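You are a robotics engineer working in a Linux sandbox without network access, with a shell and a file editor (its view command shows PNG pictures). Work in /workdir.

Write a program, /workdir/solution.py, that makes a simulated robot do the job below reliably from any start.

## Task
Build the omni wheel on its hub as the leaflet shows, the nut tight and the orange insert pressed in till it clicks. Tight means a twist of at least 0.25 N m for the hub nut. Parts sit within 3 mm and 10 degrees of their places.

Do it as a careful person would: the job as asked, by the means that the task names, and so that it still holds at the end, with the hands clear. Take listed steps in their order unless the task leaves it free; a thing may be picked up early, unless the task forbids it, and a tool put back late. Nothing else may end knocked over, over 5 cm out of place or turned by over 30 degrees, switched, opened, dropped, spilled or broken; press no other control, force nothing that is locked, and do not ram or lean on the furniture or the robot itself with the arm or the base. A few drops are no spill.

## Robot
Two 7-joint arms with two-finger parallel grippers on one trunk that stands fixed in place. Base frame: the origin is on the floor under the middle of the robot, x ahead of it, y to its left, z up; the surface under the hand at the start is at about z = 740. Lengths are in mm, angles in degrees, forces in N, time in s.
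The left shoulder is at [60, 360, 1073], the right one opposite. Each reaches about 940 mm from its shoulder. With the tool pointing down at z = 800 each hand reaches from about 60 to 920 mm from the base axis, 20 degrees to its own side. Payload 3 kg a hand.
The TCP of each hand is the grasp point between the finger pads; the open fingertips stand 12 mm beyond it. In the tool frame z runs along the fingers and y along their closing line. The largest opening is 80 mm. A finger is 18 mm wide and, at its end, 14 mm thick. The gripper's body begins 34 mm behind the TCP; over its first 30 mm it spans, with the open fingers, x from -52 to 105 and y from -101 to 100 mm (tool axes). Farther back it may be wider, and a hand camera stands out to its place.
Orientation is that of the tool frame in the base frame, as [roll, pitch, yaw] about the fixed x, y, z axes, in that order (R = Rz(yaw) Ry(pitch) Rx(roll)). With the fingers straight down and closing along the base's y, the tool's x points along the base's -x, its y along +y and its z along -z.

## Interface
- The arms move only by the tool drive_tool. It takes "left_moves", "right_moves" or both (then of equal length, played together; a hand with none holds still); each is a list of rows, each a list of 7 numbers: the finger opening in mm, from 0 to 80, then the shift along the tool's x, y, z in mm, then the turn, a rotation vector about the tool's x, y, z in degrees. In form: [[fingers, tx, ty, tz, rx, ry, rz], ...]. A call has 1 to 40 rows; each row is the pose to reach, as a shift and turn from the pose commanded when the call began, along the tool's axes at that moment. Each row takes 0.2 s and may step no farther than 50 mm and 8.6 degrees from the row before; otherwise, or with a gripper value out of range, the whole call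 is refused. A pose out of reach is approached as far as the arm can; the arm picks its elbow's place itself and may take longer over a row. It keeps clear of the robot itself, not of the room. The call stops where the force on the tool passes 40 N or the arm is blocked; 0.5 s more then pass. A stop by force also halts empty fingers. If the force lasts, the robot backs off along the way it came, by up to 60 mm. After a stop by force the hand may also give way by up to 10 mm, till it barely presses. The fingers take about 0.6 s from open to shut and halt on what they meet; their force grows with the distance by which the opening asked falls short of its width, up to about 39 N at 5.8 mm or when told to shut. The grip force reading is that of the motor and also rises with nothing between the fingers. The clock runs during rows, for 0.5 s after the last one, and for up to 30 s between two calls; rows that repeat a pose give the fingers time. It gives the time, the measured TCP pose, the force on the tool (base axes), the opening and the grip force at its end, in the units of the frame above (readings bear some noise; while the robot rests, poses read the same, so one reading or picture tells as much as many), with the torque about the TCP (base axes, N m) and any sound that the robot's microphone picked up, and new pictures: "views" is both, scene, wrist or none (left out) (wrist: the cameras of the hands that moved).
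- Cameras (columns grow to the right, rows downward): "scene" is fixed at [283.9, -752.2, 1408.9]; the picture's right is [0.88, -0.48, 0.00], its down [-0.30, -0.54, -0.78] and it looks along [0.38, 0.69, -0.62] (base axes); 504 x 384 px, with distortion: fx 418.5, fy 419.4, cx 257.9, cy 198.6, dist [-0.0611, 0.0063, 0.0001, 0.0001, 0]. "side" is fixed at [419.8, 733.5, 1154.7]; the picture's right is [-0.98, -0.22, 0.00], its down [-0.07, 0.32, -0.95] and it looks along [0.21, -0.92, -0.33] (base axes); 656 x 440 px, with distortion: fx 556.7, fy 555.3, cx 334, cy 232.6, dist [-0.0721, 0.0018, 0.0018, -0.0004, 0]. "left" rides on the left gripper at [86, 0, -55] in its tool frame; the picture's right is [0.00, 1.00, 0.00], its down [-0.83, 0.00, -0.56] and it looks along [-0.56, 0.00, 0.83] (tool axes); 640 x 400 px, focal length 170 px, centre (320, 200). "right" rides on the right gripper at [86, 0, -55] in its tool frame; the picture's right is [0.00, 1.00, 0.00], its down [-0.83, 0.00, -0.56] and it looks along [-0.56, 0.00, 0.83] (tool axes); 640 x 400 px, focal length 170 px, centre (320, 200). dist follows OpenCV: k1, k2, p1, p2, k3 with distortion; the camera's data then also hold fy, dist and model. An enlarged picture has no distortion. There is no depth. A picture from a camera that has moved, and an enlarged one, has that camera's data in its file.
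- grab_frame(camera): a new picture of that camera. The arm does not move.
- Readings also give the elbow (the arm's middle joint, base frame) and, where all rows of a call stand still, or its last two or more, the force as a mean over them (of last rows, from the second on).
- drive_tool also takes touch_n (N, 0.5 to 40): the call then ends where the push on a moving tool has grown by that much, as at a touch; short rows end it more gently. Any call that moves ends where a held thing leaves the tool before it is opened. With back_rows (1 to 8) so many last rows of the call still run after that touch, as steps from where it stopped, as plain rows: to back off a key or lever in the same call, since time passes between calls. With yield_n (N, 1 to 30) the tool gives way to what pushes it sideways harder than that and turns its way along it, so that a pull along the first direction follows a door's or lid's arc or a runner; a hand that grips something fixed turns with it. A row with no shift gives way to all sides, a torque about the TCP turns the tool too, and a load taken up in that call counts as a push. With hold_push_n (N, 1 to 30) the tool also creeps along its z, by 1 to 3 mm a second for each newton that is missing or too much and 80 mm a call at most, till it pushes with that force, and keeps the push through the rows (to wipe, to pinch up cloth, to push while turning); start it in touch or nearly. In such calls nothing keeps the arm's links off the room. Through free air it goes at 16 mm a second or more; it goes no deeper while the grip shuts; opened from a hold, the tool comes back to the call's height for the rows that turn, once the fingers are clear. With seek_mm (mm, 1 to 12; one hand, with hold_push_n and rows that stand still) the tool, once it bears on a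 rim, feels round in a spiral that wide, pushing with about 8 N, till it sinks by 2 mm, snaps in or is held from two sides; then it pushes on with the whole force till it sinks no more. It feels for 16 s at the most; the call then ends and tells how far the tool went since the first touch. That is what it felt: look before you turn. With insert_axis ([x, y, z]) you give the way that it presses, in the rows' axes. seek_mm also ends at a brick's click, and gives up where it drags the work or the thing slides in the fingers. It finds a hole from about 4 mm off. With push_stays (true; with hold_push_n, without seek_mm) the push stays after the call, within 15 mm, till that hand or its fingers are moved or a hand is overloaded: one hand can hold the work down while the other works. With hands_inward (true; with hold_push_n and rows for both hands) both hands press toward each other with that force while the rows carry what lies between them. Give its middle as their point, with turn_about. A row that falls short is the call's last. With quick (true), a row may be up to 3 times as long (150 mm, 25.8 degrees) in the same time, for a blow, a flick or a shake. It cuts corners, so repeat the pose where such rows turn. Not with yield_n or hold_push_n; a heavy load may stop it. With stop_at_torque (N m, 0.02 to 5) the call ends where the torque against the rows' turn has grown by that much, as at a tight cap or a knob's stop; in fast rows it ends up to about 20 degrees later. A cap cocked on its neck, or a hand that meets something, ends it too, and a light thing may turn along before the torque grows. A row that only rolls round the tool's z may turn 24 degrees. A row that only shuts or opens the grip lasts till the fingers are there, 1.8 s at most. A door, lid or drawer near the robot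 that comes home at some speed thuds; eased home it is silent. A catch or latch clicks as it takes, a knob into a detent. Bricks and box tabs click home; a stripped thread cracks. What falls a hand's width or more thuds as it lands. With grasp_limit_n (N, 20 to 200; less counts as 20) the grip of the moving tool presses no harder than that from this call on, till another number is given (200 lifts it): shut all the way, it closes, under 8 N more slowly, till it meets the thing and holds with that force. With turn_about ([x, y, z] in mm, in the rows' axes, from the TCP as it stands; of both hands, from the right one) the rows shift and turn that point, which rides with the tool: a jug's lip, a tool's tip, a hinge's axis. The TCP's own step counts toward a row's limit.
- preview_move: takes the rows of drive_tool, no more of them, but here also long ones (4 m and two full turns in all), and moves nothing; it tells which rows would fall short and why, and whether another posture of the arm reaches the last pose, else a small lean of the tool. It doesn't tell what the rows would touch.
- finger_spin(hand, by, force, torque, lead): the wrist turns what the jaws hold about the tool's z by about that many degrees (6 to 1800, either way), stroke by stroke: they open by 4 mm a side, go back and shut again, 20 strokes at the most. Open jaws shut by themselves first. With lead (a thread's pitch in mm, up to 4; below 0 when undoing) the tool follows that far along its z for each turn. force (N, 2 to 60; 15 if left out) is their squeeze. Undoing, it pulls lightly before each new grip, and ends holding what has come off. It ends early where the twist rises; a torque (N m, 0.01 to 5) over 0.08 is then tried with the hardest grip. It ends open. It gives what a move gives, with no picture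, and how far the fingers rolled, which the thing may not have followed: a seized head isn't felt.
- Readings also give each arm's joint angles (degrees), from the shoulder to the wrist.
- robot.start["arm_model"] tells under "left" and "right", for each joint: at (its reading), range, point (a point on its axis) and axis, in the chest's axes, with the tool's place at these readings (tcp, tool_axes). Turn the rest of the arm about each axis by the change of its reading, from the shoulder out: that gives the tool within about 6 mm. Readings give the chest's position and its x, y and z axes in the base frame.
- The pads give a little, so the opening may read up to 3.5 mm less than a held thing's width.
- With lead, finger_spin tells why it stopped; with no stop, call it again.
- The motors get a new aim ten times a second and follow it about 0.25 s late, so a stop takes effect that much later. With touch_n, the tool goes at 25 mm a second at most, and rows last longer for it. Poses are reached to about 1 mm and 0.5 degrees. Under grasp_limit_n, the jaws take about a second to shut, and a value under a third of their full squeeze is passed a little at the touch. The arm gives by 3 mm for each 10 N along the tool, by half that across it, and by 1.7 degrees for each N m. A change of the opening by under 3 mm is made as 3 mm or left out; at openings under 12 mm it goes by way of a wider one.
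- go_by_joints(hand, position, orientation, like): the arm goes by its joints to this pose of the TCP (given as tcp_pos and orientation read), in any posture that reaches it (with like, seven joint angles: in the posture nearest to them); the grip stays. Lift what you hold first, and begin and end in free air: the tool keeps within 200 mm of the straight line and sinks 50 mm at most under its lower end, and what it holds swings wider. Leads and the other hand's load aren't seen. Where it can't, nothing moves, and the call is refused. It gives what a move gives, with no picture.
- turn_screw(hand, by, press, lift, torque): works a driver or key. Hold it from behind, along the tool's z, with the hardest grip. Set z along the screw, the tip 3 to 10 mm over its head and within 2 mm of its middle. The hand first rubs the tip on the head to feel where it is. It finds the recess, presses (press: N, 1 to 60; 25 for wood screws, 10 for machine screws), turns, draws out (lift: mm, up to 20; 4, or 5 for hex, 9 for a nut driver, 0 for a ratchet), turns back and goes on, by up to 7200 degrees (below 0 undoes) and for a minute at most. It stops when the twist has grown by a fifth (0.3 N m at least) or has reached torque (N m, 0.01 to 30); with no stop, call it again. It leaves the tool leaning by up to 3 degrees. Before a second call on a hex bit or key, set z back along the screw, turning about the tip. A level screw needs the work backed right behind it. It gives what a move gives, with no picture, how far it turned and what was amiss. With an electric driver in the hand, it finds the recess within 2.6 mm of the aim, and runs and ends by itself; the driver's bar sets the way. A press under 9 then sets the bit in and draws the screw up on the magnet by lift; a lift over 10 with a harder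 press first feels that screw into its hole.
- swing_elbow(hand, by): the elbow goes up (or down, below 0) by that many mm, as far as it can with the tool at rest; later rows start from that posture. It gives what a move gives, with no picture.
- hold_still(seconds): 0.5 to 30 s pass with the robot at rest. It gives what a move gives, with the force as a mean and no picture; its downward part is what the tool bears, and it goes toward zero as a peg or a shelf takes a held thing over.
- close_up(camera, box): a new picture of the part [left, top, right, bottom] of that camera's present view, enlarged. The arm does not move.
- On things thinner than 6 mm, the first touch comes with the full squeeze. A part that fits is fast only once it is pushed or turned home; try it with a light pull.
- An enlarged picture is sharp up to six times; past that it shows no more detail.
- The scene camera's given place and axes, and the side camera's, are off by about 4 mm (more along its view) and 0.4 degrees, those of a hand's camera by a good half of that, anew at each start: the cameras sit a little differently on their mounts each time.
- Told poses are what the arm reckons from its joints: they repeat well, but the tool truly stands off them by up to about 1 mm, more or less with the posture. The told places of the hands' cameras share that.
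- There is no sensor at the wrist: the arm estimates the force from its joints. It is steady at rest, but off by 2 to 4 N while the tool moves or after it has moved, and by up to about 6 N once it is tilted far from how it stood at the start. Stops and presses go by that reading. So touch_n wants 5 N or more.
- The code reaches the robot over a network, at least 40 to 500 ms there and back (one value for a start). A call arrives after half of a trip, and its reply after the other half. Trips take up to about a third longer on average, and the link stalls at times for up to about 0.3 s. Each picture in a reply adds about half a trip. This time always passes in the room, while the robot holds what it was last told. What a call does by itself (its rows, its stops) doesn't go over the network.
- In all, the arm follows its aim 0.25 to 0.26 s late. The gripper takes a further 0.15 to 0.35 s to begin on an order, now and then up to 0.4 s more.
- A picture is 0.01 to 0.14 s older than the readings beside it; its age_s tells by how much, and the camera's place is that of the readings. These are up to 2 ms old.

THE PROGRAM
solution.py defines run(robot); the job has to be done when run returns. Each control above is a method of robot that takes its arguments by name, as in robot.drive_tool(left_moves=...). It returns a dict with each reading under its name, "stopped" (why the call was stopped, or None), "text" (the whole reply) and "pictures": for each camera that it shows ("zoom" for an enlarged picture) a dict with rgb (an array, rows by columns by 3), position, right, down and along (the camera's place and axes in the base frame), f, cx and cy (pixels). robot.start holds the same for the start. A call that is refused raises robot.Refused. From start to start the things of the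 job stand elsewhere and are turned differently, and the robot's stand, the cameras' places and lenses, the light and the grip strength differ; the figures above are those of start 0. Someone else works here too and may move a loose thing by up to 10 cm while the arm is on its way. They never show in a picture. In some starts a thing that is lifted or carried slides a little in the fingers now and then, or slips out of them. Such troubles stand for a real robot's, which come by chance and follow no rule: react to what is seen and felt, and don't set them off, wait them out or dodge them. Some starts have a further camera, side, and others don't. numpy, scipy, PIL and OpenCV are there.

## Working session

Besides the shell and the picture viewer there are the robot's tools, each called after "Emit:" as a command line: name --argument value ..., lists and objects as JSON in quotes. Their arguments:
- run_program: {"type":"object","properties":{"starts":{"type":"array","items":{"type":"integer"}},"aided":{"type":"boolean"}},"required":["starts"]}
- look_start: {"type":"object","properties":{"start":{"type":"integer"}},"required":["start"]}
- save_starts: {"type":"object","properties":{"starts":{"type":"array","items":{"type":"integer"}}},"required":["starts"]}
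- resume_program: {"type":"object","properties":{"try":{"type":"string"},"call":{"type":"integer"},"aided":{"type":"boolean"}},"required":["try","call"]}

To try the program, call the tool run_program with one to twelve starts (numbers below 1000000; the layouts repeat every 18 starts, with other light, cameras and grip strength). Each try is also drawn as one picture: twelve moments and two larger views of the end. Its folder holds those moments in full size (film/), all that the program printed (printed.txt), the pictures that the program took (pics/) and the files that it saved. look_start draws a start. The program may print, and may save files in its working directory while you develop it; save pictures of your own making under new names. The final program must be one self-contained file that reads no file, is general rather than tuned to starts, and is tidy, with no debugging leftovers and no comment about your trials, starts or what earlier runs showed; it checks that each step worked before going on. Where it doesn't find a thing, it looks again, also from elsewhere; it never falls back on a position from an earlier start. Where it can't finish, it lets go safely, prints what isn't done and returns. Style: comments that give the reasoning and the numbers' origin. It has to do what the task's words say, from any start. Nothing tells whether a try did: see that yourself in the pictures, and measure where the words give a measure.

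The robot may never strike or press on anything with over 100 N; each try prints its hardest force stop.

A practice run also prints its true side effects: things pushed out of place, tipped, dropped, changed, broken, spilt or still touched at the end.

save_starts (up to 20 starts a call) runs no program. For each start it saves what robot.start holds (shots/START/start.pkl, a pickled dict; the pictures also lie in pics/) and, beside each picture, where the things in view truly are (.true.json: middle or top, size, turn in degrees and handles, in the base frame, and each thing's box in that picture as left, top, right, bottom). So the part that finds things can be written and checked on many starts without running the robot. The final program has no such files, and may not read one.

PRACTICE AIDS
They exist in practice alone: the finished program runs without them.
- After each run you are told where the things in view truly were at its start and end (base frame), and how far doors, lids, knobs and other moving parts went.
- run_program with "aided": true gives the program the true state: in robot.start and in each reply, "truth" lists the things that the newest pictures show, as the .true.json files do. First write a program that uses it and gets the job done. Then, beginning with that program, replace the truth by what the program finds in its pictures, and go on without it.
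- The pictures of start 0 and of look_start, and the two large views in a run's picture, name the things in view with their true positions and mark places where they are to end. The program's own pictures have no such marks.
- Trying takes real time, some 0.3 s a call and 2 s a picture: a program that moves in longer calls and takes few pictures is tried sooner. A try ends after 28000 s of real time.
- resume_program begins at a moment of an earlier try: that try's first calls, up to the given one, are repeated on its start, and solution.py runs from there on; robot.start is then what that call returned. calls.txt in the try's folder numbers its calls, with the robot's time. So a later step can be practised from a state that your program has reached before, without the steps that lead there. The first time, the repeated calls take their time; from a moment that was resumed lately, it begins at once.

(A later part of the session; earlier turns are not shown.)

```bash
cd /workdir && wc -l src/*.py && cat src/a_head.py src/b_shapes.py
```

```text
  117 src/a_head.py
  170 src/b_shapes.py
  264 src/c_vision.py
  140 src/d_arm.py
  205 src/e_plan.py
  532 src/f_job.py
 1428 total
"""Build the omni wheel on its hub, in the leaflet's order.

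Six rollers go into the blue bottom plate, then the white middle plate, six
more rollers, the blue top plate, the nut (tightened) and the orange insert
(pressed in till it clicks).

The hand cameras find the parts by fitting their known outlines to the edges in
the pictures.  Every grip is planned against a height map of the table and a
model of the hand.  Before a part goes in, it and its place are measured in the
same pictures, so that errors of the camera's mount and of the arm cancel.

Lengths are in mm, angles in degrees, forces in N.  A pose is a 4 x 4 matrix.
"""
import dataclasses
import functools
import itertools
import math

import cv2
import numpy as np
from scipy.ndimage import gaussian_filter1d, map_coordinates
from scipy.spatial.transform import Rotation

X, Y, Z = np.eye(3)


class Trouble(Exception):
    """A step did not work out; the message tells what was seen or felt."""


# ------------------------------------------------------------------ geometry

def turn(vector):
    """The rotation matrix of a rotation vector in degrees."""
    return cv2.Rodrigues(np.radians(np.asarray(vector, float)))[0]


def turn_vector(rotation):
    return Rotation.from_matrix(rotation).as_rotvec(degrees=True)


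def pose(position=(0, 0, 0), rotation=np.eye(3)):
    matrix = np.eye(4)
    matrix[:3, :3], matrix[:3, 3] = rotation, position
    return matrix


def upright(position, yaw=0.0):
    return pose(position, turn(Z * yaw))


def shifted(frame, shift):
    """The same frame, moved along the base's axes."""
    return pose(frame[:3, 3] + shift, frame[:3, :3])


def inverse(frame):
    return pose(-frame[:3, :3].T @ frame[:3, 3], frame[:3, :3].T)


def place(frame, points):
    return points @ frame[:3, :3].T + frame[:3, 3]


def unit(vectors):
    return vectors / np.maximum(np.linalg.norm(vectors, axis=-1, keepdims=True), 1e-9)


def heading(vector):
    return math.degrees(math.atan2(vector[1], vector[0]))


def wrap(angle, period=360.0):
    return (angle + period / 2) % period - period / 2


def apart(a, b):
    """The level distance between two poses."""
    return float(np.linalg.norm(a[:2, 3] - b[:2, 3]))


def angle_between(a, b):
    cosine = (np.sum(a[:3, :3] * b[:3, :3]) - 1) / 2
    return math.degrees(math.acos(min(1.0, max(-1.0, cosine))))


def straight(start, goal, step=30.0):
    """Poses on the straight way to a goal that is turned by less than a quarter turn."""
    shift, rotation = goal[:3, 3] - start[:3, 3], turn_vector(goal[:3, :3] @ start[:3, :3].T)
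    steps = math.ceil(max(np.linalg.norm(shift) / step, np.linalg.norm(rotation) / 6, 1))
    return [pose(start[:3, 3] + shift * k, turn(rotation * k) @ start[:3, :3])
            for k in np.arange(1, steps + 1) / steps]


def tilt_of(frame):
    return math.degrees(math.acos(min(1.0, frame[2, 2])))


def around(degrees):
    """Level unit vectors with these headings."""
    angles = np.radians(degrees)
    return np.stack([np.cos(angles), np.sin(angles), np.zeros_like(angles)], -1)


DOWN = np.diag([-1.0, 1.0, -1.0])   # fingers down, camera on the robot's side


def pointing_down(position, yaw=0.0, lean=(0, 0, 0)):
    """A tool pose: fingers down, turned by yaw, then leaned by a level rotation vector."""
    return pose(position, turn(lean) @ turn(Z * yaw) @ DOWN)


def yaw_and_lean(tool):
    """The inverse of pointing_down."""
    axis = np.cross(-Z, tool[:3, 2])
    lean = unit(axis) * math.degrees(math.atan2(np.linalg.norm(axis), -tool[2, 2]))
    return heading(-turn(-lean) @ tool[:3, 0]), lean


# -------------------------------------------------------------------- shapes
# The parts' sizes were measured in enlarged pictures, to about 0.1 mm.

SIXTHS = np.arange(6) * 60.0
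STAR_RADIUS = 60.35
SEAT_RADIUS = 51.7      # of the notches that take a roller's pins
SEAT_DEPTH = 2.1        # a seated roller's axis under its plate's top
HUB_HEIGHT = 33.3       # the bottom plate's top over the table
HEX_TOP, THREAD_TOP = 39.6, 49.0    # over the bottom plate's top


def circle(radius):
    return radius * around(np.arange(0, 360, 7.5))[:, :2]


def hexagon(across_flats):
    """With a flat that faces along x."""
    return across_flats / math.sqrt(3) * around(SIXTHS + 30)[:, :2]


def star(gap_heading):
    """A plate's outline: six gaps, 31.3 mm wide where a roller lies, narrower inside."""
    half = [(math.sqrt(STAR_RADIUS ** 2 - 15.67 ** 2), 15.67), (41.0, 15.67), (27.0, 8.46)]
    gap = [(x, -y) for x, y in half] + half[::-1]
    sector = np.vstack([gap, STAR_RADIUS * around(np.linspace(21, 39, 4))[:, :2]])
    return np.vstack([sector @ turn(Z * (gap_heading + a))[:2, :2].T for a in SIXTHS])


def along_outline(polygon, spacing):
    """Evenly spaced points on a closed polygon, and its directions there."""
    sides = np.roll(polygon, -1, 0) - polygon
    lengths = np.linalg.norm(sides, axis=1)
    ends = np.cumsum(lengths)
    at = np.arange(spacing / 2, ends[-1], spacing)
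    side = np.searchsorted(ends, at)
    directions = sides[side] / lengths[side, None]
    return polygon[side] + directions * (at - ends[side] + lengths[side])[:, None], directions


def at_height(points, z):
    return np.column_stack([points, np.broadcast_to(z, len(points))])


def fill(image, polygon, value):
    """Fill a polygon given as (row, column), to a sixteenth of a cell."""
    cv2.fillPoly(image, [np.round(polygon[:, ::-1] * 16).astype(np.int32)], float(value), shift=4)


class Prisms:
    """A part made of upright prisms (outline, bottom, top), listed upward, and a hole.

    tint: the weights of red, green and blue that set it off from its surroundings.
    rims: outlines whose top edge is followed all round.  Of the others only the
    silhouette is used, where the tint tells inside from outside.
    """
    CELL, HALF = 0.5, 64.0

    def __init__(self, name, colour, tint, prisms, hole, period, rims=(), spacing=2.0):
        self.name, self.colour, self.tint, self.period = name, colour, np.array(tint, float), period
        self.bottom, self.top = prisms[0][1], prisms[-1][2]
        self.radius = max(np.linalg.norm(outline, axis=1).max() for outline, _, _ in prisms)
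        self.low, self.high = np.full((2, 257, 257), np.nan, np.float32)
        for (outline, _, top), (upper, bottom, _) in zip(prisms, prisms[::-1]):
            fill(self.high, (outline + self.HALF) / self.CELL, top)
            fill(self.low, (upper + self.HALF) / self.CELL, bottom)
        fill(self.high, (hole + self.HALF) / self.CELL, np.nan)
        walls = list(prisms) + [(hole[::-1], self.bottom, self.top)]
        rings = []
        for index, (outline, bottom, top) in enumerate(walls):
            points, directions = along_outline(outline, spacing)
            rings.append(np.column_stack([points, directions,
                                          np.tile([bottom, top, index in rims], (len(points), 1))]))
        self.rings = np.vstack(rings)
        self.rims_only = colour == "white"
        solid = ~np.isnan(self.high)
        xy = np.argwhere(solid) * self.CELL - self.HALF
        self.cloud = np.vstack([at_height(xy, self.high[solid]), at_height(xy, self.low[solid])]
                               + [at_height(along_outline(outline, 0.7)[0], z)
                                  for outline, bottom, top in prisms for z in np.arange(bottom, top, 1.0)])

    def blocks(self, points, eye, behind):
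        """Whether the sight lines to these points meet the part (also behind them, if asked)."""
        first = np.full(len(points), self.bottom) if behind else points[:, 2] + 0.5
        z = first[:, None] + (self.top - first[:, None]) * np.linspace(0.02, 0.98, 20)
        rays = (eye - points)[:, :2] / np.maximum(eye[2] - points[:, 2:], 1.0)
        xy = points[:, None, :2] + (z - points[:, 2:])[..., None] * rays[:, None]
        i, j = np.clip(np.round((xy + self.HALF) / self.CELL).astype(int), 0, 256).transpose(2, 0, 1)
        return ((z > self.low[i, j]) & (z < self.high[i, j])).any(1)

    def edges(self, eye):
        """Edge points seen from the eye, their tangents and their outward normals."""
        xy, (bottom, top, rim) = self.rings[:, :2], self.rings[:, 4:].T
        tangents = at_height(self.rings[:, 2:4], 0.0)
        normals = np.cross(tangents, Z)
        rim = rim > 0
        facing = ((eye[:2] - xy) * normals[:, :2]).sum(1) > 0
        points = at_height(xy, np.where(facing & ~rim, bottom, top))
        seen = rim & ~self.blocks(points + Z * 0.2, eye, False)
        if not self.rims_only:
            seen |= ~rim & ~self.blocks(points + normals, eye, True)
        return points[seen], tangents[seen], normals[seen]


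class Barrel:
    """A roller along x: a parabolic barrel with a pin at each end."""
    name, colour, tint, period = "roller", "red", np.array([1.0, -1.0, 0.0]), 180
    HALF_LENGTH, MIDDLE, END, PIN_TIP, PIN = 15.0, 10.0, 8.15, 20.0, 1.6
    bottom, top, radius, rims_only = -MIDDLE, MIDDLE, PIN_TIP, False

    def __init__(self):
        x, angle = (grid.ravel() for grid in np.meshgrid(np.linspace(-20, 20, 81), np.arange(0, 360, 3.0)))
        radius = np.where(abs(x) > self.HALF_LENGTH, self.PIN, self.girth(x))
        self.cloud = np.column_stack([x, radius[:, None] * around(angle)[:, :2]])

    def girth(self, x):
        return self.MIDDLE - (self.MIDDLE - self.END) * (x / self.HALF_LENGTH) ** 2

    def edges(self, eye):
        """The silhouette: where sight lines graze the barrel, and parts of the two end circles."""
        bend = 2 * (self.MIDDLE - self.END) / self.HALF_LENGTH ** 2
        x = np.linspace(-0.92, 0.92, 19) * self.HALF_LENGTH
        cosine = (self.girth(x) - bend * x * (eye[0] - x)) / math.hypot(eye[1], eye[2])
        x, spread = x[abs(cosine) < 1], np.degrees(np.arccos(cosine[abs(cosine) < 1]))
        x = np.tile(x, 2)
        radial = around(heading(eye[1:]) + np.concatenate([spread, -spread]))[:, :2]
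        points = [np.column_stack([x, self.girth(x)[:, None] * radial])]
        normals = [np.column_stack([bend * x, radial])]
        tangents = [np.cross(normals[0], points[0] - eye)]
        ring = np.roll(around(np.arange(0, 360, 10.0)), 1, 1)
        for end in (-1, 1):
            rim = self.END * ring + X * end * self.HALF_LENGTH
            side = ring + X * end * bend * self.HALF_LENGTH
            seen = (((eye - rim) * side).sum(1) > 0) != (end * eye[0] > self.HALF_LENGTH)
            points.append(rim[seen])
            normals.append(side[seen] + X * end)
            tangents.append(np.cross(X, ring[seen]))
        return np.vstack(points), unit(np.vstack(tangents)), unit(np.vstack(normals))


# All frames have x through a flat of the hub's hexagon when the part is in its place.
# The bottom plate's frame, the wheel's frame, lies in its top; the others' in their undersides.
BLUE, ORANGE, GREY = (-1, 0, 1), (1, 0, -1), np.full(3, 1 / 3)
BOTTOM_PLATE = Prisms("bottom plate", "blue", BLUE, [(star(0), -13, 0)], circle(0.1), 60)
WHITE_PLATE = Prisms("white plate", "white", GREY, [(star(0), 0, 9), (star(30), 9, 22), (circle(21), 22, 31)],
                     hexagon(28.8), 60, rims=(1, 2, 3))
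TOP_PLATE = Prisms("top plate", "blue", BLUE, [(star(30), 0, 9), (circle(26), 9, 18)], hexagon(28.8), 60)
NUT = Prisms("nut", "dark", -GREY, [(circle(23.7), 0, 11)], circle(13.3), None)
INSERT = Prisms("insert", "orange", ORANGE, [(circle(9), 0, 7), (circle(12.4), 7, 19)], hexagon(13), 60,
                rims=(2,), spacing=1.2)
HUB = Prisms("hub", "white", GREY, [(hexagon(28), 0, HEX_TOP), (circle(12), HEX_TOP, THREAD_TOP)], circle(9.1),
             None, rims=(1, 2), spacing=1.0)
ROLLER = Barrel()
# How high each part's frame stands over the wheel's frame when it is in its place.
LEVEL = {WHITE_PLATE: 0.0, TOP_PLATE: 22.0, NUT: 40.0, INSERT: THREAD_TOP - 7}


def finger_boxes(narrow, wide):
    """The room that the fingers take between two openings, as boxes (low corner, high
    corner) in the tool frame.  Behind the pads they flare outward by 12 mm."""
    steps = [(9, 14, -6.5, 12), (10, 19, -13, -6.5), (10, 23, -19, -13), (10, 27, -34, -19)]
    finger = np.array([[(-x, narrow / 2, back), (x, wide / 2 + y, front)] for x, y, back, front in steps])
    return np.vstack([finger, np.sort(finger * [1, -1, 1], 1)])


# The palm, its wider back, the box and the camera on it, and the wrist.
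BODY_BOXES = np.array([[(-22, -101, -64), (22, 101, -34)], [(-32, -103, -105), (32, 103, -64)],
                       [(-52, -17, -100), (-18, 17, -40)], [(20, -20, -80), (105, 20, -40)],
                       [(-48, -48, -160), (48, 48, -100)]], float)
```

```bash
cd /workdir && cat src/c_vision.py
```

```text
# -------------------------------------------------------------------- vision

# Colours as (log red/green, log green/blue) where the table is neutral, and how far
# from that a pixel may lie.  The wooden trays read (0.2, 0.35), yellow cables (0.2, 1.2).
CHROMA = {"red": (0.9, 0.05, 0.4), "orange": (0.62, 0.68, 0.3), "blue": (-0.35, -0.48, 0.33),
          "white": (0.0, 0.0, 0.25)}
CELL = 2.0      # of the plan views in which parts are sought
SEEN = 0.45     # a true part scores 0.6 to 1, anything else mostly under 0.4


def white_gains(views):
    """Most of a survey's pixels show the grey table: find the gains that make it neutral."""
    pixels = np.vstack([view.rgb[::8, ::8].reshape(-1, 3) for view in views]) + 1.0
    cast = np.log(pixels / pixels[:, 1:2])
    usual = np.median(cast, 0)
    for _ in range(3):
        usual = np.median(cast[abs(cast - usual).max(1) < 0.08], 0)
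    return np.exp(-usual)


def chroma(colours):
    logs = np.log(colours + 0.05)
    return logs[..., 0] - logs[..., 1], logs[..., 1] - logs[..., 2]


def likeness(colours, colour):
    """From 0 to 1: how much each pixel looks like that colour."""
    if colour == "dark":    # the nut reads 0.1 to 0.3 of the table, shadows over 0.45
        return np.clip((0.5 - colours.max(-1)) / 0.2, 0, 1)
    a, b, spread = CHROMA[colour]
    red, yellow = chroma(colours)
    return np.clip(2.5 - 2 * np.hypot(red - a, yellow - b) / spread, 0, 1)


class View:
    """One picture of a hand camera, with the state of that hand."""

    def __init__(self, picture, arm):
        self.rgb, self.arm = picture["rgb"], arm
        self.focal, self.centre = picture["f"], np.array([picture["cx"], picture["cy"]])
        left, _, right = np.linalg.svd(np.column_stack([picture[k] for k in ("right", "down", "along")]))
        self.told = pose(picture["position"], left @ right)
        self.tool, self.width = arm.pose, arm.width

    @property
    def camera(self):
        return self.told @ self.arm.mount

    def colours(self):
        """White balanced, and scaled so that the table reads about 1."""
        image = self.rgb * self.arm.white.astype(np.float32)
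        return image / np.float32(max(np.percentile(image[::4, ::4, 1], 60), 20))

    def project(self, points):
        """Pixel places of points in the camera's frame; (0, 0) is the first pixel's middle."""
        return self.focal * points[..., :2] / np.maximum(points[..., 2:], 1.0) + self.centre - 0.5

    def shows(self, points, margin=3.0):
        """Which points (base frame) lie in the picture and are not behind the hand."""
        pixels = self.project(place(inverse(self.camera), points))
        shown = ((pixels > margin) & (pixels < np.array(self.rgb.shape[1::-1]) - 1 - margin)).all(-1)
        # The hand comes into the picture from 14 degrees under the camera's axis.
        low_down = shown & (pixels[..., 1] > self.centre[1] + 0.25 * self.focal)
        to_tool = inverse(self.tool)
        eye = place(to_tool, self.camera[:3, 3])
        rays = place(to_tool, points[low_down]) - eye + 1e-9
        free = np.ones(len(rays), bool)
        for box in [*finger_boxes(self.width, self.width), BODY_BOXES[0]]:
            low, high = (box[0] - eye) / rays, (box[1] - eye) / rays
            enter, leave = np.minimum(low, high).max(-1), np.maximum(low, high).min(-1)
            free &= (enter > leave) | (enter > 1) | (leave < 0)
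        shown[low_down] = free
        return shown

    def plan(self, grid):
        """The picture resampled on a grid of points, and a weight that favours looking straight down."""
        rays = grid - self.camera[:3, 3]
        lengths = np.linalg.norm(rays, axis=-1)
        image = cv2.GaussianBlur(self.colours, (0, 0), 0.3 * CELL * self.focal / lengths.min())
        pixels = self.project(place(inverse(self.camera), grid)).astype(np.float32)
        return cv2.remap(image, pixels, None, cv2.INTER_LINEAR), self.shows(grid) * (rays[..., 2] / lengths) ** 12


def level_grid(low, high, z):
    x, y = np.meshgrid(np.arange(low[0], high[0], CELL), np.arange(low[1], high[1], CELL), indexing="ij")
    return np.stack([x, y, np.full_like(x, z)], -1)


def blend(views, grid, measure):
    """The weighted mean over the views of a measure taken in each one's plan."""
    total, weights = 0.0, 1e-9
    for view in views:
        image, weight = view.plan(grid)
        total, weights = total + np.atleast_3d(measure(image)) * weight[..., None], weights + weight
    return (total / weights[..., None]).astype(np.float32)


def edge_directions(image):
    """Edges as vectors of twice their angle, so that it doesn't matter which side is brighter."""
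    logs = np.log(image.mean(-1) + 0.05)
    along_x, along_y = np.gradient(logs)
    return np.dstack([along_x ** 2 - along_y ** 2, 2 * along_x * along_y]) / (
        along_x ** 2 + along_y ** 2 + 0.03 ** 2)[..., None]


def template(shape, yaw):
    """What the part should look like in a plan view; it scores 1 on a perfect match."""
    half = int(shape.radius / CELL) + 5
    frame = upright([half * CELL, half * CELL, 0], yaw)
    if shape.rims_only:
        points, _, normals = shape.edges(Z * 1e4)
        normals = normals @ frame[:3, :3].T
        kernel = np.zeros((2 * half + 1, 2 * half + 1, 2), np.float32)
        np.add.at(kernel, tuple(np.round(place(frame, points)[:, :2] / CELL).astype(int).T),
                  around(2 * np.degrees(np.arctan2(normals[:, 1], normals[:, 0])))[:, :2] / len(points))
        return kernel
    inside = np.zeros((2 * half + 1, 2 * half + 1), np.uint8)
    cloud = shape.cloud[abs(shape.cloud[:, 0]) <= ROLLER.HALF_LENGTH] if shape is ROLLER else shape.cloud
    inside[tuple(np.round(place(frame, cloud[::3] * [0.95, 0.95, 1])[:, :2] / CELL).astype(int).T)] = 1
    rim = cv2.dilate(inside, disc(4)) - cv2.dilate(inside, disc(1))
    return (inside / inside.sum() - rim / rim.sum()).astype(np.float32)


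def disc(radius):
    return cv2.getStructuringElement(cv2.MORPH_ELLIPSE, (2 * radius + 1,) * 2)


def search(views, shape, low, high, z, count):
    """Rough poses, best first, of such a part whose frame stands at height z within a rectangle."""
    margin = shape.radius + 6 * CELL
    seen_at = z + (22.0 if shape.rims_only else (shape.bottom + shape.top) / 2)    # the white star's top
    grid = level_grid(np.subtract(low, margin), np.add(high, margin), seen_at)
    evidence = blend(views, grid, edge_directions if shape.rims_only
                     else lambda image: likeness(image, shape.colour))
    yaws = [0.0] if shape in (NUT, INSERT) else np.linspace(0, shape.period, 15, endpoint=False)
    kernels = [template(shape, yaw) for yaw in yaws]
    scores = np.array([cv2.matchTemplate(evidence, kernel, cv2.TM_CCORR) for kernel in kernels])
    best, half, found = scores.max(0), len(kernels[0]) // 2, []
    while len(found) < count and best.max() > 0.3:
        i, j = np.unravel_index(best.argmax(), best.shape)
        found.append(upright([*grid[i + half, j + half, :2], z], yaws[scores[:, i, j].argmax()]))
        cv2.circle(best, (int(j), int(i)), int(0.8 * shape.radius / CELL), 0, -1)
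    return found


def match_edges(view, image, shape, frame, reach):
    """Seek the part's edges up to reach mm across where its pose puts them.

    Gives the offsets found (pixels), how they change with a small shift and turn of the
    part and of the camera, the pixels to a mm, and how many edge points were in view.
    """
    to_camera = inverse(view.camera) @ frame
    points, tangents, normals = shape.edges(inverse(to_camera)[:3, 3])
    scale = view.focal / max(to_camera[2, 3], 30.0)
    width = max(reach * scale, 2.0)
    shown = view.shows(place(frame, points), width + 2)
    points, tangents, normals = points[shown], tangents[shown], normals[shown]
    seen = place(to_camera, points)
    pixels = view.project(seen)
    along = unit(view.project(place(to_camera, points + 0.01 * tangents)) - pixels)
    across = along[:, ::-1] * [1, -1]
    outward = view.project(place(to_camera, points + 0.01 * normals)) - pixels
    across *= np.where((across * outward).sum(1) < 0, -1, 1)[:, None]

    step = max(0.5, width / 16)
    offsets = step * np.arange(-int(width / step) - 4, int(width / step) + 5)
    spots = (pixels[:, None, None] + offsets[:, None, None] * across[:, None, None]
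             + np.array([-1.0, 0.0, 1.0])[:, None] * along[:, None, None])
    profiles = map_coordinates(image, [spots[..., 1], spots[..., 0]], order=1, mode="nearest").mean(2)
    falls = -gaussian_filter1d(profiles, 1.6, axis=1, order=1)
    if shape.rims_only:     # white on grey may be lit either way
        falls = abs(falls)
    # Of two like edges, take the nearer.
    peak = (falls * (1 - 0.4 * (offsets / width) ** 2))[:, 4:-4].argmax(1) + 4
    rows = np.arange(len(peak))
    peak += falls[rows[:, None], peak[:, None] + [-1, 0, 1]].argmax(1) - 1
    before, top, after = (falls[rows, peak + k] for k in (-1, 0, 1))
    found = (top >= before) & (top >= after) & (top > 0.008)    # a step of about 3 % of the table's level
    offset = offsets[peak] + step * np.clip(0.5 * (before - after) / np.minimum(before - 2 * top + after, -1e-9), -1, 1)

    slope = np.column_stack([across, -(across * seen[:, :2]).sum(1) / seen[:, 2]]) * view.focal / seen[:, 2:]
    local = slope @ to_camera[:3, :3]
    by_part = np.hstack([local, np.radians(np.cross(points, local))])
    by_camera = -np.hstack([slope, np.radians(np.cross(seen, slope))])
    return offset[found], np.hstack([by_part, by_camera])[found], np.full(found.sum(), scale), len(points)


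def small_move(vector):
    return pose(vector[:3], turn(vector[3:]))


def fit(views, shape, frame, leeway, reach=5.0, mount_leeway=(1e-4,) * 6):
    """Move a pose till the part's edges lie on those in the pictures.

    leeway: how far it is expected to be off, along and about its own axes.  With a
    mount_leeway, the place of the (one) camera on its hand is corrected as well.
    Gives the pose and the share of the visible edge points that lie on an edge.
    """
    images = [view.colours @ shape.tint.astype(np.float32) for view in views]
    stiffness = np.diag(1 / np.concatenate([leeway, mount_leeway]) ** 2)
    moved, share = np.zeros(12), 0.0
    for window in np.geomspace(reach, 0.5, 6):
        matches = [match_edges(view, image, shape, frame, window) for view, image in zip(views, images)]
        offsets, slopes, scales = (np.concatenate([match[k] for match in matches]) for k in range(3))
        if len(offsets) < 12:
            return frame, 0.0
        move, tolerance = np.zeros(12), np.maximum(window * scales / 4, 0.6)
        for softer in (3, 2, 1, 1):     # Cauchy weights, so that stray edges count little
            weights = 1 / (1 + ((offsets - slopes @ move) / (softer * tolerance)) ** 2) / tolerance ** 2
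            move = np.linalg.solve((slopes.T * weights) @ slopes + stiffness,
                                   (slopes.T * weights) @ offsets - stiffness @ moved)
        frame, moved = frame @ small_move(move[:6]), moved + move
        if mount_leeway[0] > 0.01:
            views[0].arm.mount = views[0].arm.mount @ small_move(move[6:])
        on_edge = abs(offsets - slopes @ move) < np.maximum(0.4 * scales, 1.2)
        share = on_edge.sum() / sum(match[3] for match in matches)
    return frame, share


def coloured(view, shape, frame):
    """How well the colour just inside the part's outline is the part's, and just outside is not."""
    to_camera = inverse(view.camera) @ frame
    points, _, normals = shape.edges(inverse(to_camera)[:3, 3])
    shown = view.shows(place(frame, points), 8)
    if not shown.any():
        return 0.0
    pixels = view.project(place(to_camera, points[shown]))
    outward = unit(view.project(place(to_camera, (points + 0.01 * normals)[shown])) - pixels)
    outward *= 2.5 * view.focal / to_camera[2, 3]
    inside, outside = (likeness(cv2.remap(view.colours, (pixels + side * outward)[None].astype(np.float32), None,
                                          cv2.INTER_LINEAR), shape.colour).mean() for side in (-1, 1))
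    return inside if shape.rims_only else inside - outside


def refine(views, shape, frame, leeway, reach=6.0):
    """fit, from several first guesses where a turn is too fine for the search to tell.
    The second value is a score from 0 to 1 of both edges and colour."""
    turns = (0, 20, -20) if shape is INSERT else (0,)
    frame, share = max((fit(views, shape, frame @ upright([0, 0, 0], by), leeway, reach) for by in turns),
                       key=lambda result: result[1])
    return frame, min(share, np.mean([coloured(view, shape, frame) for view in views]) + 0.1)


def lying_leeway(shape, height=6.0):
    """A roller may rock along its length; the other parts lie flat, and the nut shows no turn."""
    return 6, 6, height, 1e-3, 10 if shape is ROLLER else 1e-3, 10 if shape.period else 1e-3


def find(views, shape, low, high, z, count):
    """(pose, score) of the parts of that shape within a rectangle, best first."""
    found = []
    for guess in search(views, shape, low, high, z, count):
        near = sorted((view for view in views if view.shows(guess[None, :3, 3], 20)[0]),
                      key=lambda view: apart(view.camera, guess))[:3]
        if near:
            found.append(refine(near, shape, guess, lying_leeway(shape, 15), 7.0))
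    distinct = []
    for frame, score in sorted(found, key=lambda result: -result[1]):
        if score > SEEN and all(np.linalg.norm(frame[:3, 3] - other[:3, 3]) > 12 for other, _ in distinct):
            distinct.append((frame, score))
    return distinct
```

```bash
cd /workdir && cat src/d_arm.py src/e_plan.py
```

```text
# ---------------------------------------------------------------------- arms

# The hand camera in the tool frame, as the robot's description gives it.
CAMERA = pose([86, 0, -55], np.array([[0, 1, 0], [-0.826, 0, -0.564], [-0.564, 0, 0.826]]).T)
FOCAL, PICTURE = 170.0, np.array([640.0, 400.0])
# From the arm model: shoulder to elbow, elbow to wrist, the forearm's axis off
# that line, and the wrist's offsets beside and behind the TCP.
UPPER_ARM, FOREARM, FOREARM_SKEW, WRIST_BESIDE, WRIST_BEHIND = 326.6, 392.8, 12.1, 88.0, 207.0


class Arm:
    def __init__(self, robot, side):
        self.robot, self.side = robot, side
        self.sign = 1 if side == "left" else -1
        model = robot.start["arm_model"][side]
        self.shoulder = np.add(robot.start["chest position"], model["point"][0])
        self.roll_range = model["range"][6]
        self.mount = np.eye(4)      # where the camera truly sits, in its told frame
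        self.white = np.ones(3)     # the gains that make the table neutral in its pictures
        self.load = self.grip = None
        self.heard = None           # the last sound during a move
        self.read(robot.start)
        self.opening = min(self.width, 80.0)    # the opening last asked for

    def read(self, reply):
        angles = reply[self.side + "_orientation"]
        self.pose = pose(reply[self.side + "_tcp_pos"],
                         Rotation.from_euler("xyz", angles, degrees=True).as_matrix())
        self.width = reply[self.side + "_gripper_width"]
        self.roll = reply[self.side + "_joint angles"][6]
        self.heard = reply.get("heard") or self.heard
        return reply

    def posture(self, tool):
        """Estimate, for an elbow that points up: the reach to spare, the last joint's
        angle, and how far the wrist is swung out of the arm's plane."""
        along = tool[:3, 2]
        flange = tool[:3, 3] - WRIST_BEHIND * along - self.shoulder
        outward = unit(flange * [1, 1, 0])
        beside = unit(outward - along * (outward @ along))
        for _ in range(3):
            wrist = flange - WRIST_BESIDE * beside
            span = np.linalg.norm(wrist)
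            ahead = wrist / span
            cosine = (FOREARM ** 2 + span ** 2 - UPPER_ARM ** 2) / (2 * FOREARM * span)
            dip = math.acos(min(1.0, cosine)) + math.radians(FOREARM_SKEW)
            forearm = ahead * math.cos(dip) - unit(Z - ahead * ahead[2]) * math.sin(dip)
            beside = unit(forearm - along * (forearm @ along))
            beside *= 1 if beside @ outward > 0 else -1
        roll = self.sign * math.degrees(math.atan2(-beside @ tool[:3, 1], -beside @ tool[:3, 0]))
        middle = np.mean(self.roll_range)
        swing = math.degrees(math.acos(np.clip(unit(beside * [1, 1, 0]) @ outward, -1, 1)))
        return UPPER_ARM + FOREARM - span, middle + wrap(roll - middle), swing

    def strain(self, tool):
        """A cost that grows as the pose nears the arm's limits; infinite past them."""
        spare, roll, swing = self.posture(tool)
        free = min(roll - self.roll_range[0], self.roll_range[1] - roll)
        if spare < 9 or free < 10:
            return math.inf
        return max(0, 40 - spare) / 12 + max(0, 30 - free) / 8 + max(0, swing - 35) / 12

    def sweep(self, start, goal, roll=None):
        """Poses from start to goal, turning the way that keeps the last joint (at roll, or
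        as it now is) within its range.  Steps stay well under a row's 50 mm and 8.6 degrees."""
        roll = self.roll if roll is None else roll
        (yaw, lean), (goal_yaw, goal_lean) = yaw_and_lean(start), yaw_and_lean(goal)
        swing = wrap(heading(goal[:3, 3] - self.shoulder) - heading(start[:3, 3] - self.shoulder))
        expected = swing + self.sign * (self.posture(goal)[1] - roll)
        by = expected + wrap(goal_yaw - yaw - expected)
        shift, tip = goal[:3, 3] - start[:3, 3], goal_lean - lean
        steps = math.ceil(max(np.linalg.norm(shift) / 35, math.hypot(by, np.linalg.norm(tip)) / 7, 1))
        return [pointing_down(start[:3, 3] + shift * k, yaw + by * k, lean + tip * k)
                for k in np.arange(1, steps + 1) / steps]

    def rows(self, poses):
        """Rows count from the measured pose, so what one call falls short is made up by the next."""
        local = [inverse(self.pose) @ tool for tool in poses]
        return [[float(v) for v in (self.opening, *t[:3, 3], *turn_vector(t[:3, :3]))] for t in local]

    def drive(self, poses, **options):
        """Play the poses; tell why that stopped, if it did.  24 rows turn under half a turn."""
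        stopped = None
        while poses and not stopped:
            if self.off(poses[0]) > 42 or angle_between(self.pose, poses[0]) > 8:      # it fell short
                poses = straight(self.pose, poses[0]) + poses[1:]
            moves, poses = {self.side + "_moves": self.rows(poses[:24])}, poses[24:]
            stopped = self.read(self.robot.drive_tool(**moves, **options))["stopped"]
            if self.load and self.width < self.grip.width - 6:
                name, self.load = self.load.shape.name, None
                raise Trouble(f"the {name} slipped from the fingers")
        return stopped

    def line(self, goal, step=30.0, **options):
        return self.drive(straight(self.pose, goal, step), **options)

    def off(self, goal):
        return float(np.linalg.norm(self.pose[:3, 3] - goal[:3, 3]))

    def align(self, goal, within, **options):
        """A move ends some 0.3 mm and 0.3 degrees off, by chance: repeat it till it is near enough."""
        for tries in range(8):
            stopped = self.line(goal, **options)
            slack = 1 + tries / 8
            if stopped or apart(self.pose, goal) < within * slack and angle_between(self.pose, goal) < 0.5 * slack:
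                return stopped
        if self.off(goal) > 2:
            raise Trouble(f"the {self.side} hand fell short")
        return None

    def lower(self, by, force):
        """Straight down till it meets that force.  At 7 mm a second the stop, which comes
        0.25 s late, adds about 5 N."""
        self.heard = None
        return self.line(shifted(self.pose, -Z * by), step=1.4, touch_n=force)

    def set_opening(self, opening):
        self.opening = float(opening)
        self.drive([self.pose] * 2)

    def reaches(self, poses):
        """Ask the robot itself, which also knows its body and the other arm."""
        every = math.ceil(len(poses) / 39)
        moves = {self.side + "_moves": self.rows(poses[every - 1:-1:every] + poses[-1:])}
        return "every row is in reach" in self.robot.preview_move(**moves)["text"]

    def picture(self, box):
        reply = self.robot.close_up(camera=self.side, box=[float(v) for v in box])
        return View(reply["pictures"]["zoom"], self)

    def look(self, point, radius):
        """An enlarged picture of what lies within radius of a point."""
        x, y, depth = place(inverse(self.pose @ CAMERA), np.asarray(point, float))
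        centre = PICTURE / 2 + FOCAL * np.array([x, y]) / depth
        zoom = np.clip(200 * depth / (FOCAL * radius), 1.05, 6)
        half = PICTURE / 2 / zoom
        centre = np.clip(centre, half, PICTURE - half)
        return self.picture([*(centre - half), *(centre + half)])


# ------------------------------------------------------------------ planning

# The part of the table that the hands can work on, and the height map's extent (1 mm cells).
WORK_LOW, WORK_HIGH = np.array([320.0, -570.0]), np.array([910.0, 570.0])
MAP_LOW, MAP_SIZE = np.array([200.0, -760.0]), np.array([900, 1520])


@dataclasses.dataclass(eq=False)
class Part:
    shape: object
    frame: np.ndarray

    @property
    def middle(self):
        return place(self.frame, Z * (self.shape.bottom + self.shape.top) / 2)


def cells(points):
    return tuple(np.clip(np.rint(points[..., :2] - MAP_LOW).astype(int), 0, MAP_SIZE - 1).T)


def with_parts(ground, parts):
    heights = ground.copy()
    for part in parts:
        points = place(part.frame, part.shape.cloud)
        np.maximum.at(heights, cells(points), points[:, 2].astype(np.float32))
    return heights


def box_skin(boxes, margin, spacing):
    """Points on the sides and front faces of boxes that are widened by a margin."""
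    skins = []
    for low, high in boxes + np.array([[-1, -1, 0], [1, 1, 0]]) * margin:
        axes = [np.linspace(a, b, math.ceil((b - a) / step) + 1)
                for a, b, step in zip(low, high, (spacing, spacing, 2 * spacing))]
        grid = np.stack(np.meshgrid(*axes), -1).reshape(-1, 3)
        skins.append(grid[(grid[:, :2] == low[:2]).any(1) | (grid == high).any(1)])
    return np.vstack(skins)


@functools.cache
def hand_skin(narrow, wide, margin):
    """The hand's surface with a side margin.  The body, far from the measured part and near
    things that are less well known, keeps three times the margin, and 4 mm more below."""
    return np.vstack([box_skin(finger_boxes(narrow, wide), margin, 2.5),
                      box_skin(BODY_BOXES, 3 * margin + 2, 8.0) + 4 * Z])


def clearance(heights, tool, skin):
    points = place(tool, skin)
    return float((points[:, 2] - heights[cells(points)]).min())


def backed(tool, by):
    return tool @ pose(-Z * by)


@dataclasses.dataclass(eq=False)
class Grip:
    held: np.ndarray    # the part's pose in the tool frame
    width: float        # of the part between the pads
    opening: float
    cost: float
    final: bool         # whether the part can go into the wheel from this grip


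def list_grips(shape):
    """Ways to hold a part.  Pitching the tool about its closing line brings the wrist nearer
    to the shoulder and lifts the camera over things."""
    grips = []

    def add(point, yaw, pitch, depth, width, spare, cost, final):
        """The point of the part lies depth beyond the TCP; the fingertips are at 12."""
        tool = backed(pose(point, turn(Z * yaw) @ DOWN @ turn(Y * pitch)), depth)
        grips.append(Grip(inverse(tool), width, width + 2 * spare, cost + (pitch / 14) ** 2, final))

    if shape is ROLLER:
        for pitch, depth, spare in itertools.product((0, 8, -8, 15, -15, 22, -22, 29, -29, 36), (6.5, 8.5), (5, 2.5)):
            add([0, 0, 0], 0, pitch, depth, 20, spare, (depth - 6.5) / 2 + (5 - spare) / 1.5, True)
        # By the pins' tips, for a roller whose sides are blocked.  It must then be put down again.
        for spare in (4, 2.5):
            add([0, 0, 0], 90, 0, 6.0, 40, spare, 3 + (4 - spare), False)
        return grips
    # Plates by the boss with the fingertips just over the star, the nut low, the insert by the
    # top of its head, so that the fingertips still clear the nut when it is home.
    tips, width, pitches = {WHITE_PLATE: (23.5, 42, (0, 6, 12)), TOP_PLATE: (10.5, 52, (0, 6, 12)),
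                            NUT: (2.5, 48, (0, 7, 14, 21)), INSERT: (11.5, 25, (0, 7, 14, 21))}[shape]
    for yaw, pitch, spare in itertools.product((0, 15, 30, 45) if shape.period else (0,),
                                               {p * sign for p in pitches for sign in (1, -1)}, (6, 3)):
        corner = 9 * math.sin(math.radians(abs(pitch)))     # how much lower a pad's corner hangs
        add(Z * (tips + corner), yaw, pitch, 12, width, spare, (6 - spare) / 2, shape is not NUT or pitch == 0)
    return grips


GRIPS = {shape: list_grips(shape) for shape in (ROLLER, WHITE_PLATE, TOP_PLATE, NUT, INSERT)}


def likenesses(shape, rolls):
    """(cost, turn) for the turns that leave the part looking the same."""
    if shape is ROLLER:
        return [(cost, pose(rotation=turn(X * roll) @ turn(Z * end))) for roll, cost in rolls for end in (0, 180)]
    return [(0.0, upright([0, 0, 0], yaw)) for yaw in np.arange(0, 360, shape.period or 15)]


# Turns of the tool about a roller's axis, with their costs.  At a seat the tool leans
# outward, so that the inner finger clears the gap's narrow end and the palm the hub.
LYING_ROLLS = [(roll, (roll / 12) ** 2) for roll in (0, 7, -7, 14, -14, 22, -22, 30, -30)]
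SEAT_ROLLS = [(roll, ((roll - 21) / 6) ** 2) for roll in (22, 18, 26, 14, 10)]


def stances(arm, heights, shape, frame, grip, rolls, opening):
    """(cost, tool pose) for each way that the hand can hold the part there and back away."""
    to_tool = inverse(grip.held)
    tight, roomy = (hand_skin(grip.width - 2, opening, margin) for margin in (1.0, 3.5))
    options = []
    for cost, likeness_turn in likenesses(shape, rolls):
        tool = frame @ likeness_turn @ to_tool
        if tool[2, 2] > -0.75:      # over 41 degrees from straight down
            continue
        room = clearance(heights, tool, tight)
        if room < 0.7:
            continue
        cost += arm.strain(tool)
        if cost < math.inf and clearance(heights, backed(tool, BACK_OFF), tight) > 0.7:
            cramped = np.clip(1 - clearance(heights, tool, roomy), 0, 4) / 2
            options.append((cost + cramped + max(0.0, 2 - room), tool))
    return options


BACK_OFF = 16.0     # along the fingers: the tips then are clear of a roller or a boss


@dataclasses.dataclass(eq=False)
class Plan:
    cost: float
    arm: Arm
    part: Part
    grip: Grip
    pick: np.ndarray    # tool poses
    put: np.ndarray
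    goal: np.ndarray    # the part's pose


def release_opening(grip):
    return grip.width + 5.0


def list_plans(arms, heights, part, goals, into_wheel, goal_heights=None):
    """All ways, cheapest first, to take a part to one of the goals."""
    shape, plans, puts = part.shape, [], {}
    rolls = SEAT_ROLLS if into_wheel else LYING_ROLLS
    goal_heights = heights if goal_heights is None else goal_heights
    for arm, grip in itertools.product(arms, GRIPS[shape]):
        if into_wheel and not grip.final or np.linalg.norm(part.middle - arm.shoulder) > 1000:
            continue
        picks = stances(arm, heights, shape, part.frame, grip, LYING_ROLLS, grip.opening)
        if not picks:
            continue
        pick_cost, pick = min(picks, key=lambda option: option[0])
        key = arm, grip.held.tobytes()
        if key not in puts:
            puts[key] = [(*option, goal) for goal in goals
                         for option in stances(arm, goal_heights, shape, goal, grip, rolls, release_opening(grip))]
        for put_cost, put, goal in puts[key]:
            roll = abs(arm.posture(pick)[1] - arm.posture(put)[1])
            plans.append(Plan(grip.cost + pick_cost + put_cost + roll / 250, arm, part, grip, pick, put, goal))
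    return sorted(plans, key=lambda plan: plan.cost)


def map_ground(views, wheel, parts):
    """The heights of the table and of what stands on it besides the parts.

    There is no depth, so heights go by looks: large red or black things (the boxes of a
    wiring board) count as 55 mm high, and yellowish ones (trays, cables) as 9 mm.  Behind the
    last part the leaflet leans, rising at about 50 degrees.
    """
    table = wheel[2, 3] - HUB_HEIGHT
    grid = level_grid(MAP_LOW, MAP_LOW + MAP_SIZE, table + 7)

    def looks(image):
        red, yellow = chroma(image)
        return np.dstack([(yellow > 0.18) & (red < 0.45) & (red > 0.05),
                          (likeness(image, "red") > 0.5) | (image.max(-1) < 0.33)]).astype(np.float32)

    flat, tall = (blend(views, grid, looks) > 0.5).astype(np.uint8).transpose(2, 0, 1).copy()
    tall[np.linalg.norm(grid[..., :2] - wheel[:2, 3], axis=-1) < STAR_RADIUS + 25] = 0
    tall = cv2.morphologyEx(cv2.morphologyEx(tall, cv2.MORPH_CLOSE, disc(3)), cv2.MORPH_OPEN, disc(14))
    for part in parts:
        if part.shape is INSERT:    # its blurred edge looks like wood
            flat[np.linalg.norm(grid[..., :2] - part.middle[:2], axis=-1) < INSERT.radius + 6] = 0
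    ground = np.full(MAP_SIZE, table, np.float32)
    for mask, height, grow in ((flat, 8.5, 0), (tall, 55.0, 5)):
        mask = cv2.dilate(cv2.morphologyEx(mask, cv2.MORPH_OPEN, np.ones((2, 2)) if grow else disc(1)), disc(grow))
        for outline in cv2.findContours(mask, cv2.RETR_EXTERNAL, cv2.CHAIN_APPROX_SIMPLE)[0]:
            if cv2.contourArea(outline) > 12:
                fill(ground, cv2.convexHull(outline)[:, 0, ::-1] * CELL, table + height)
    fill(ground, circle(64) + wheel[:2, 3] - MAP_LOW, table + 8)    # the hub's foot
    return ground


def with_leaflet(ground, foot, table):
    x = MAP_LOW[0] + np.arange(MAP_SIZE[0], dtype=np.float32)
    return np.maximum(ground, table + 1.2 * (x[:, None] - foot)).astype(np.float32)
```

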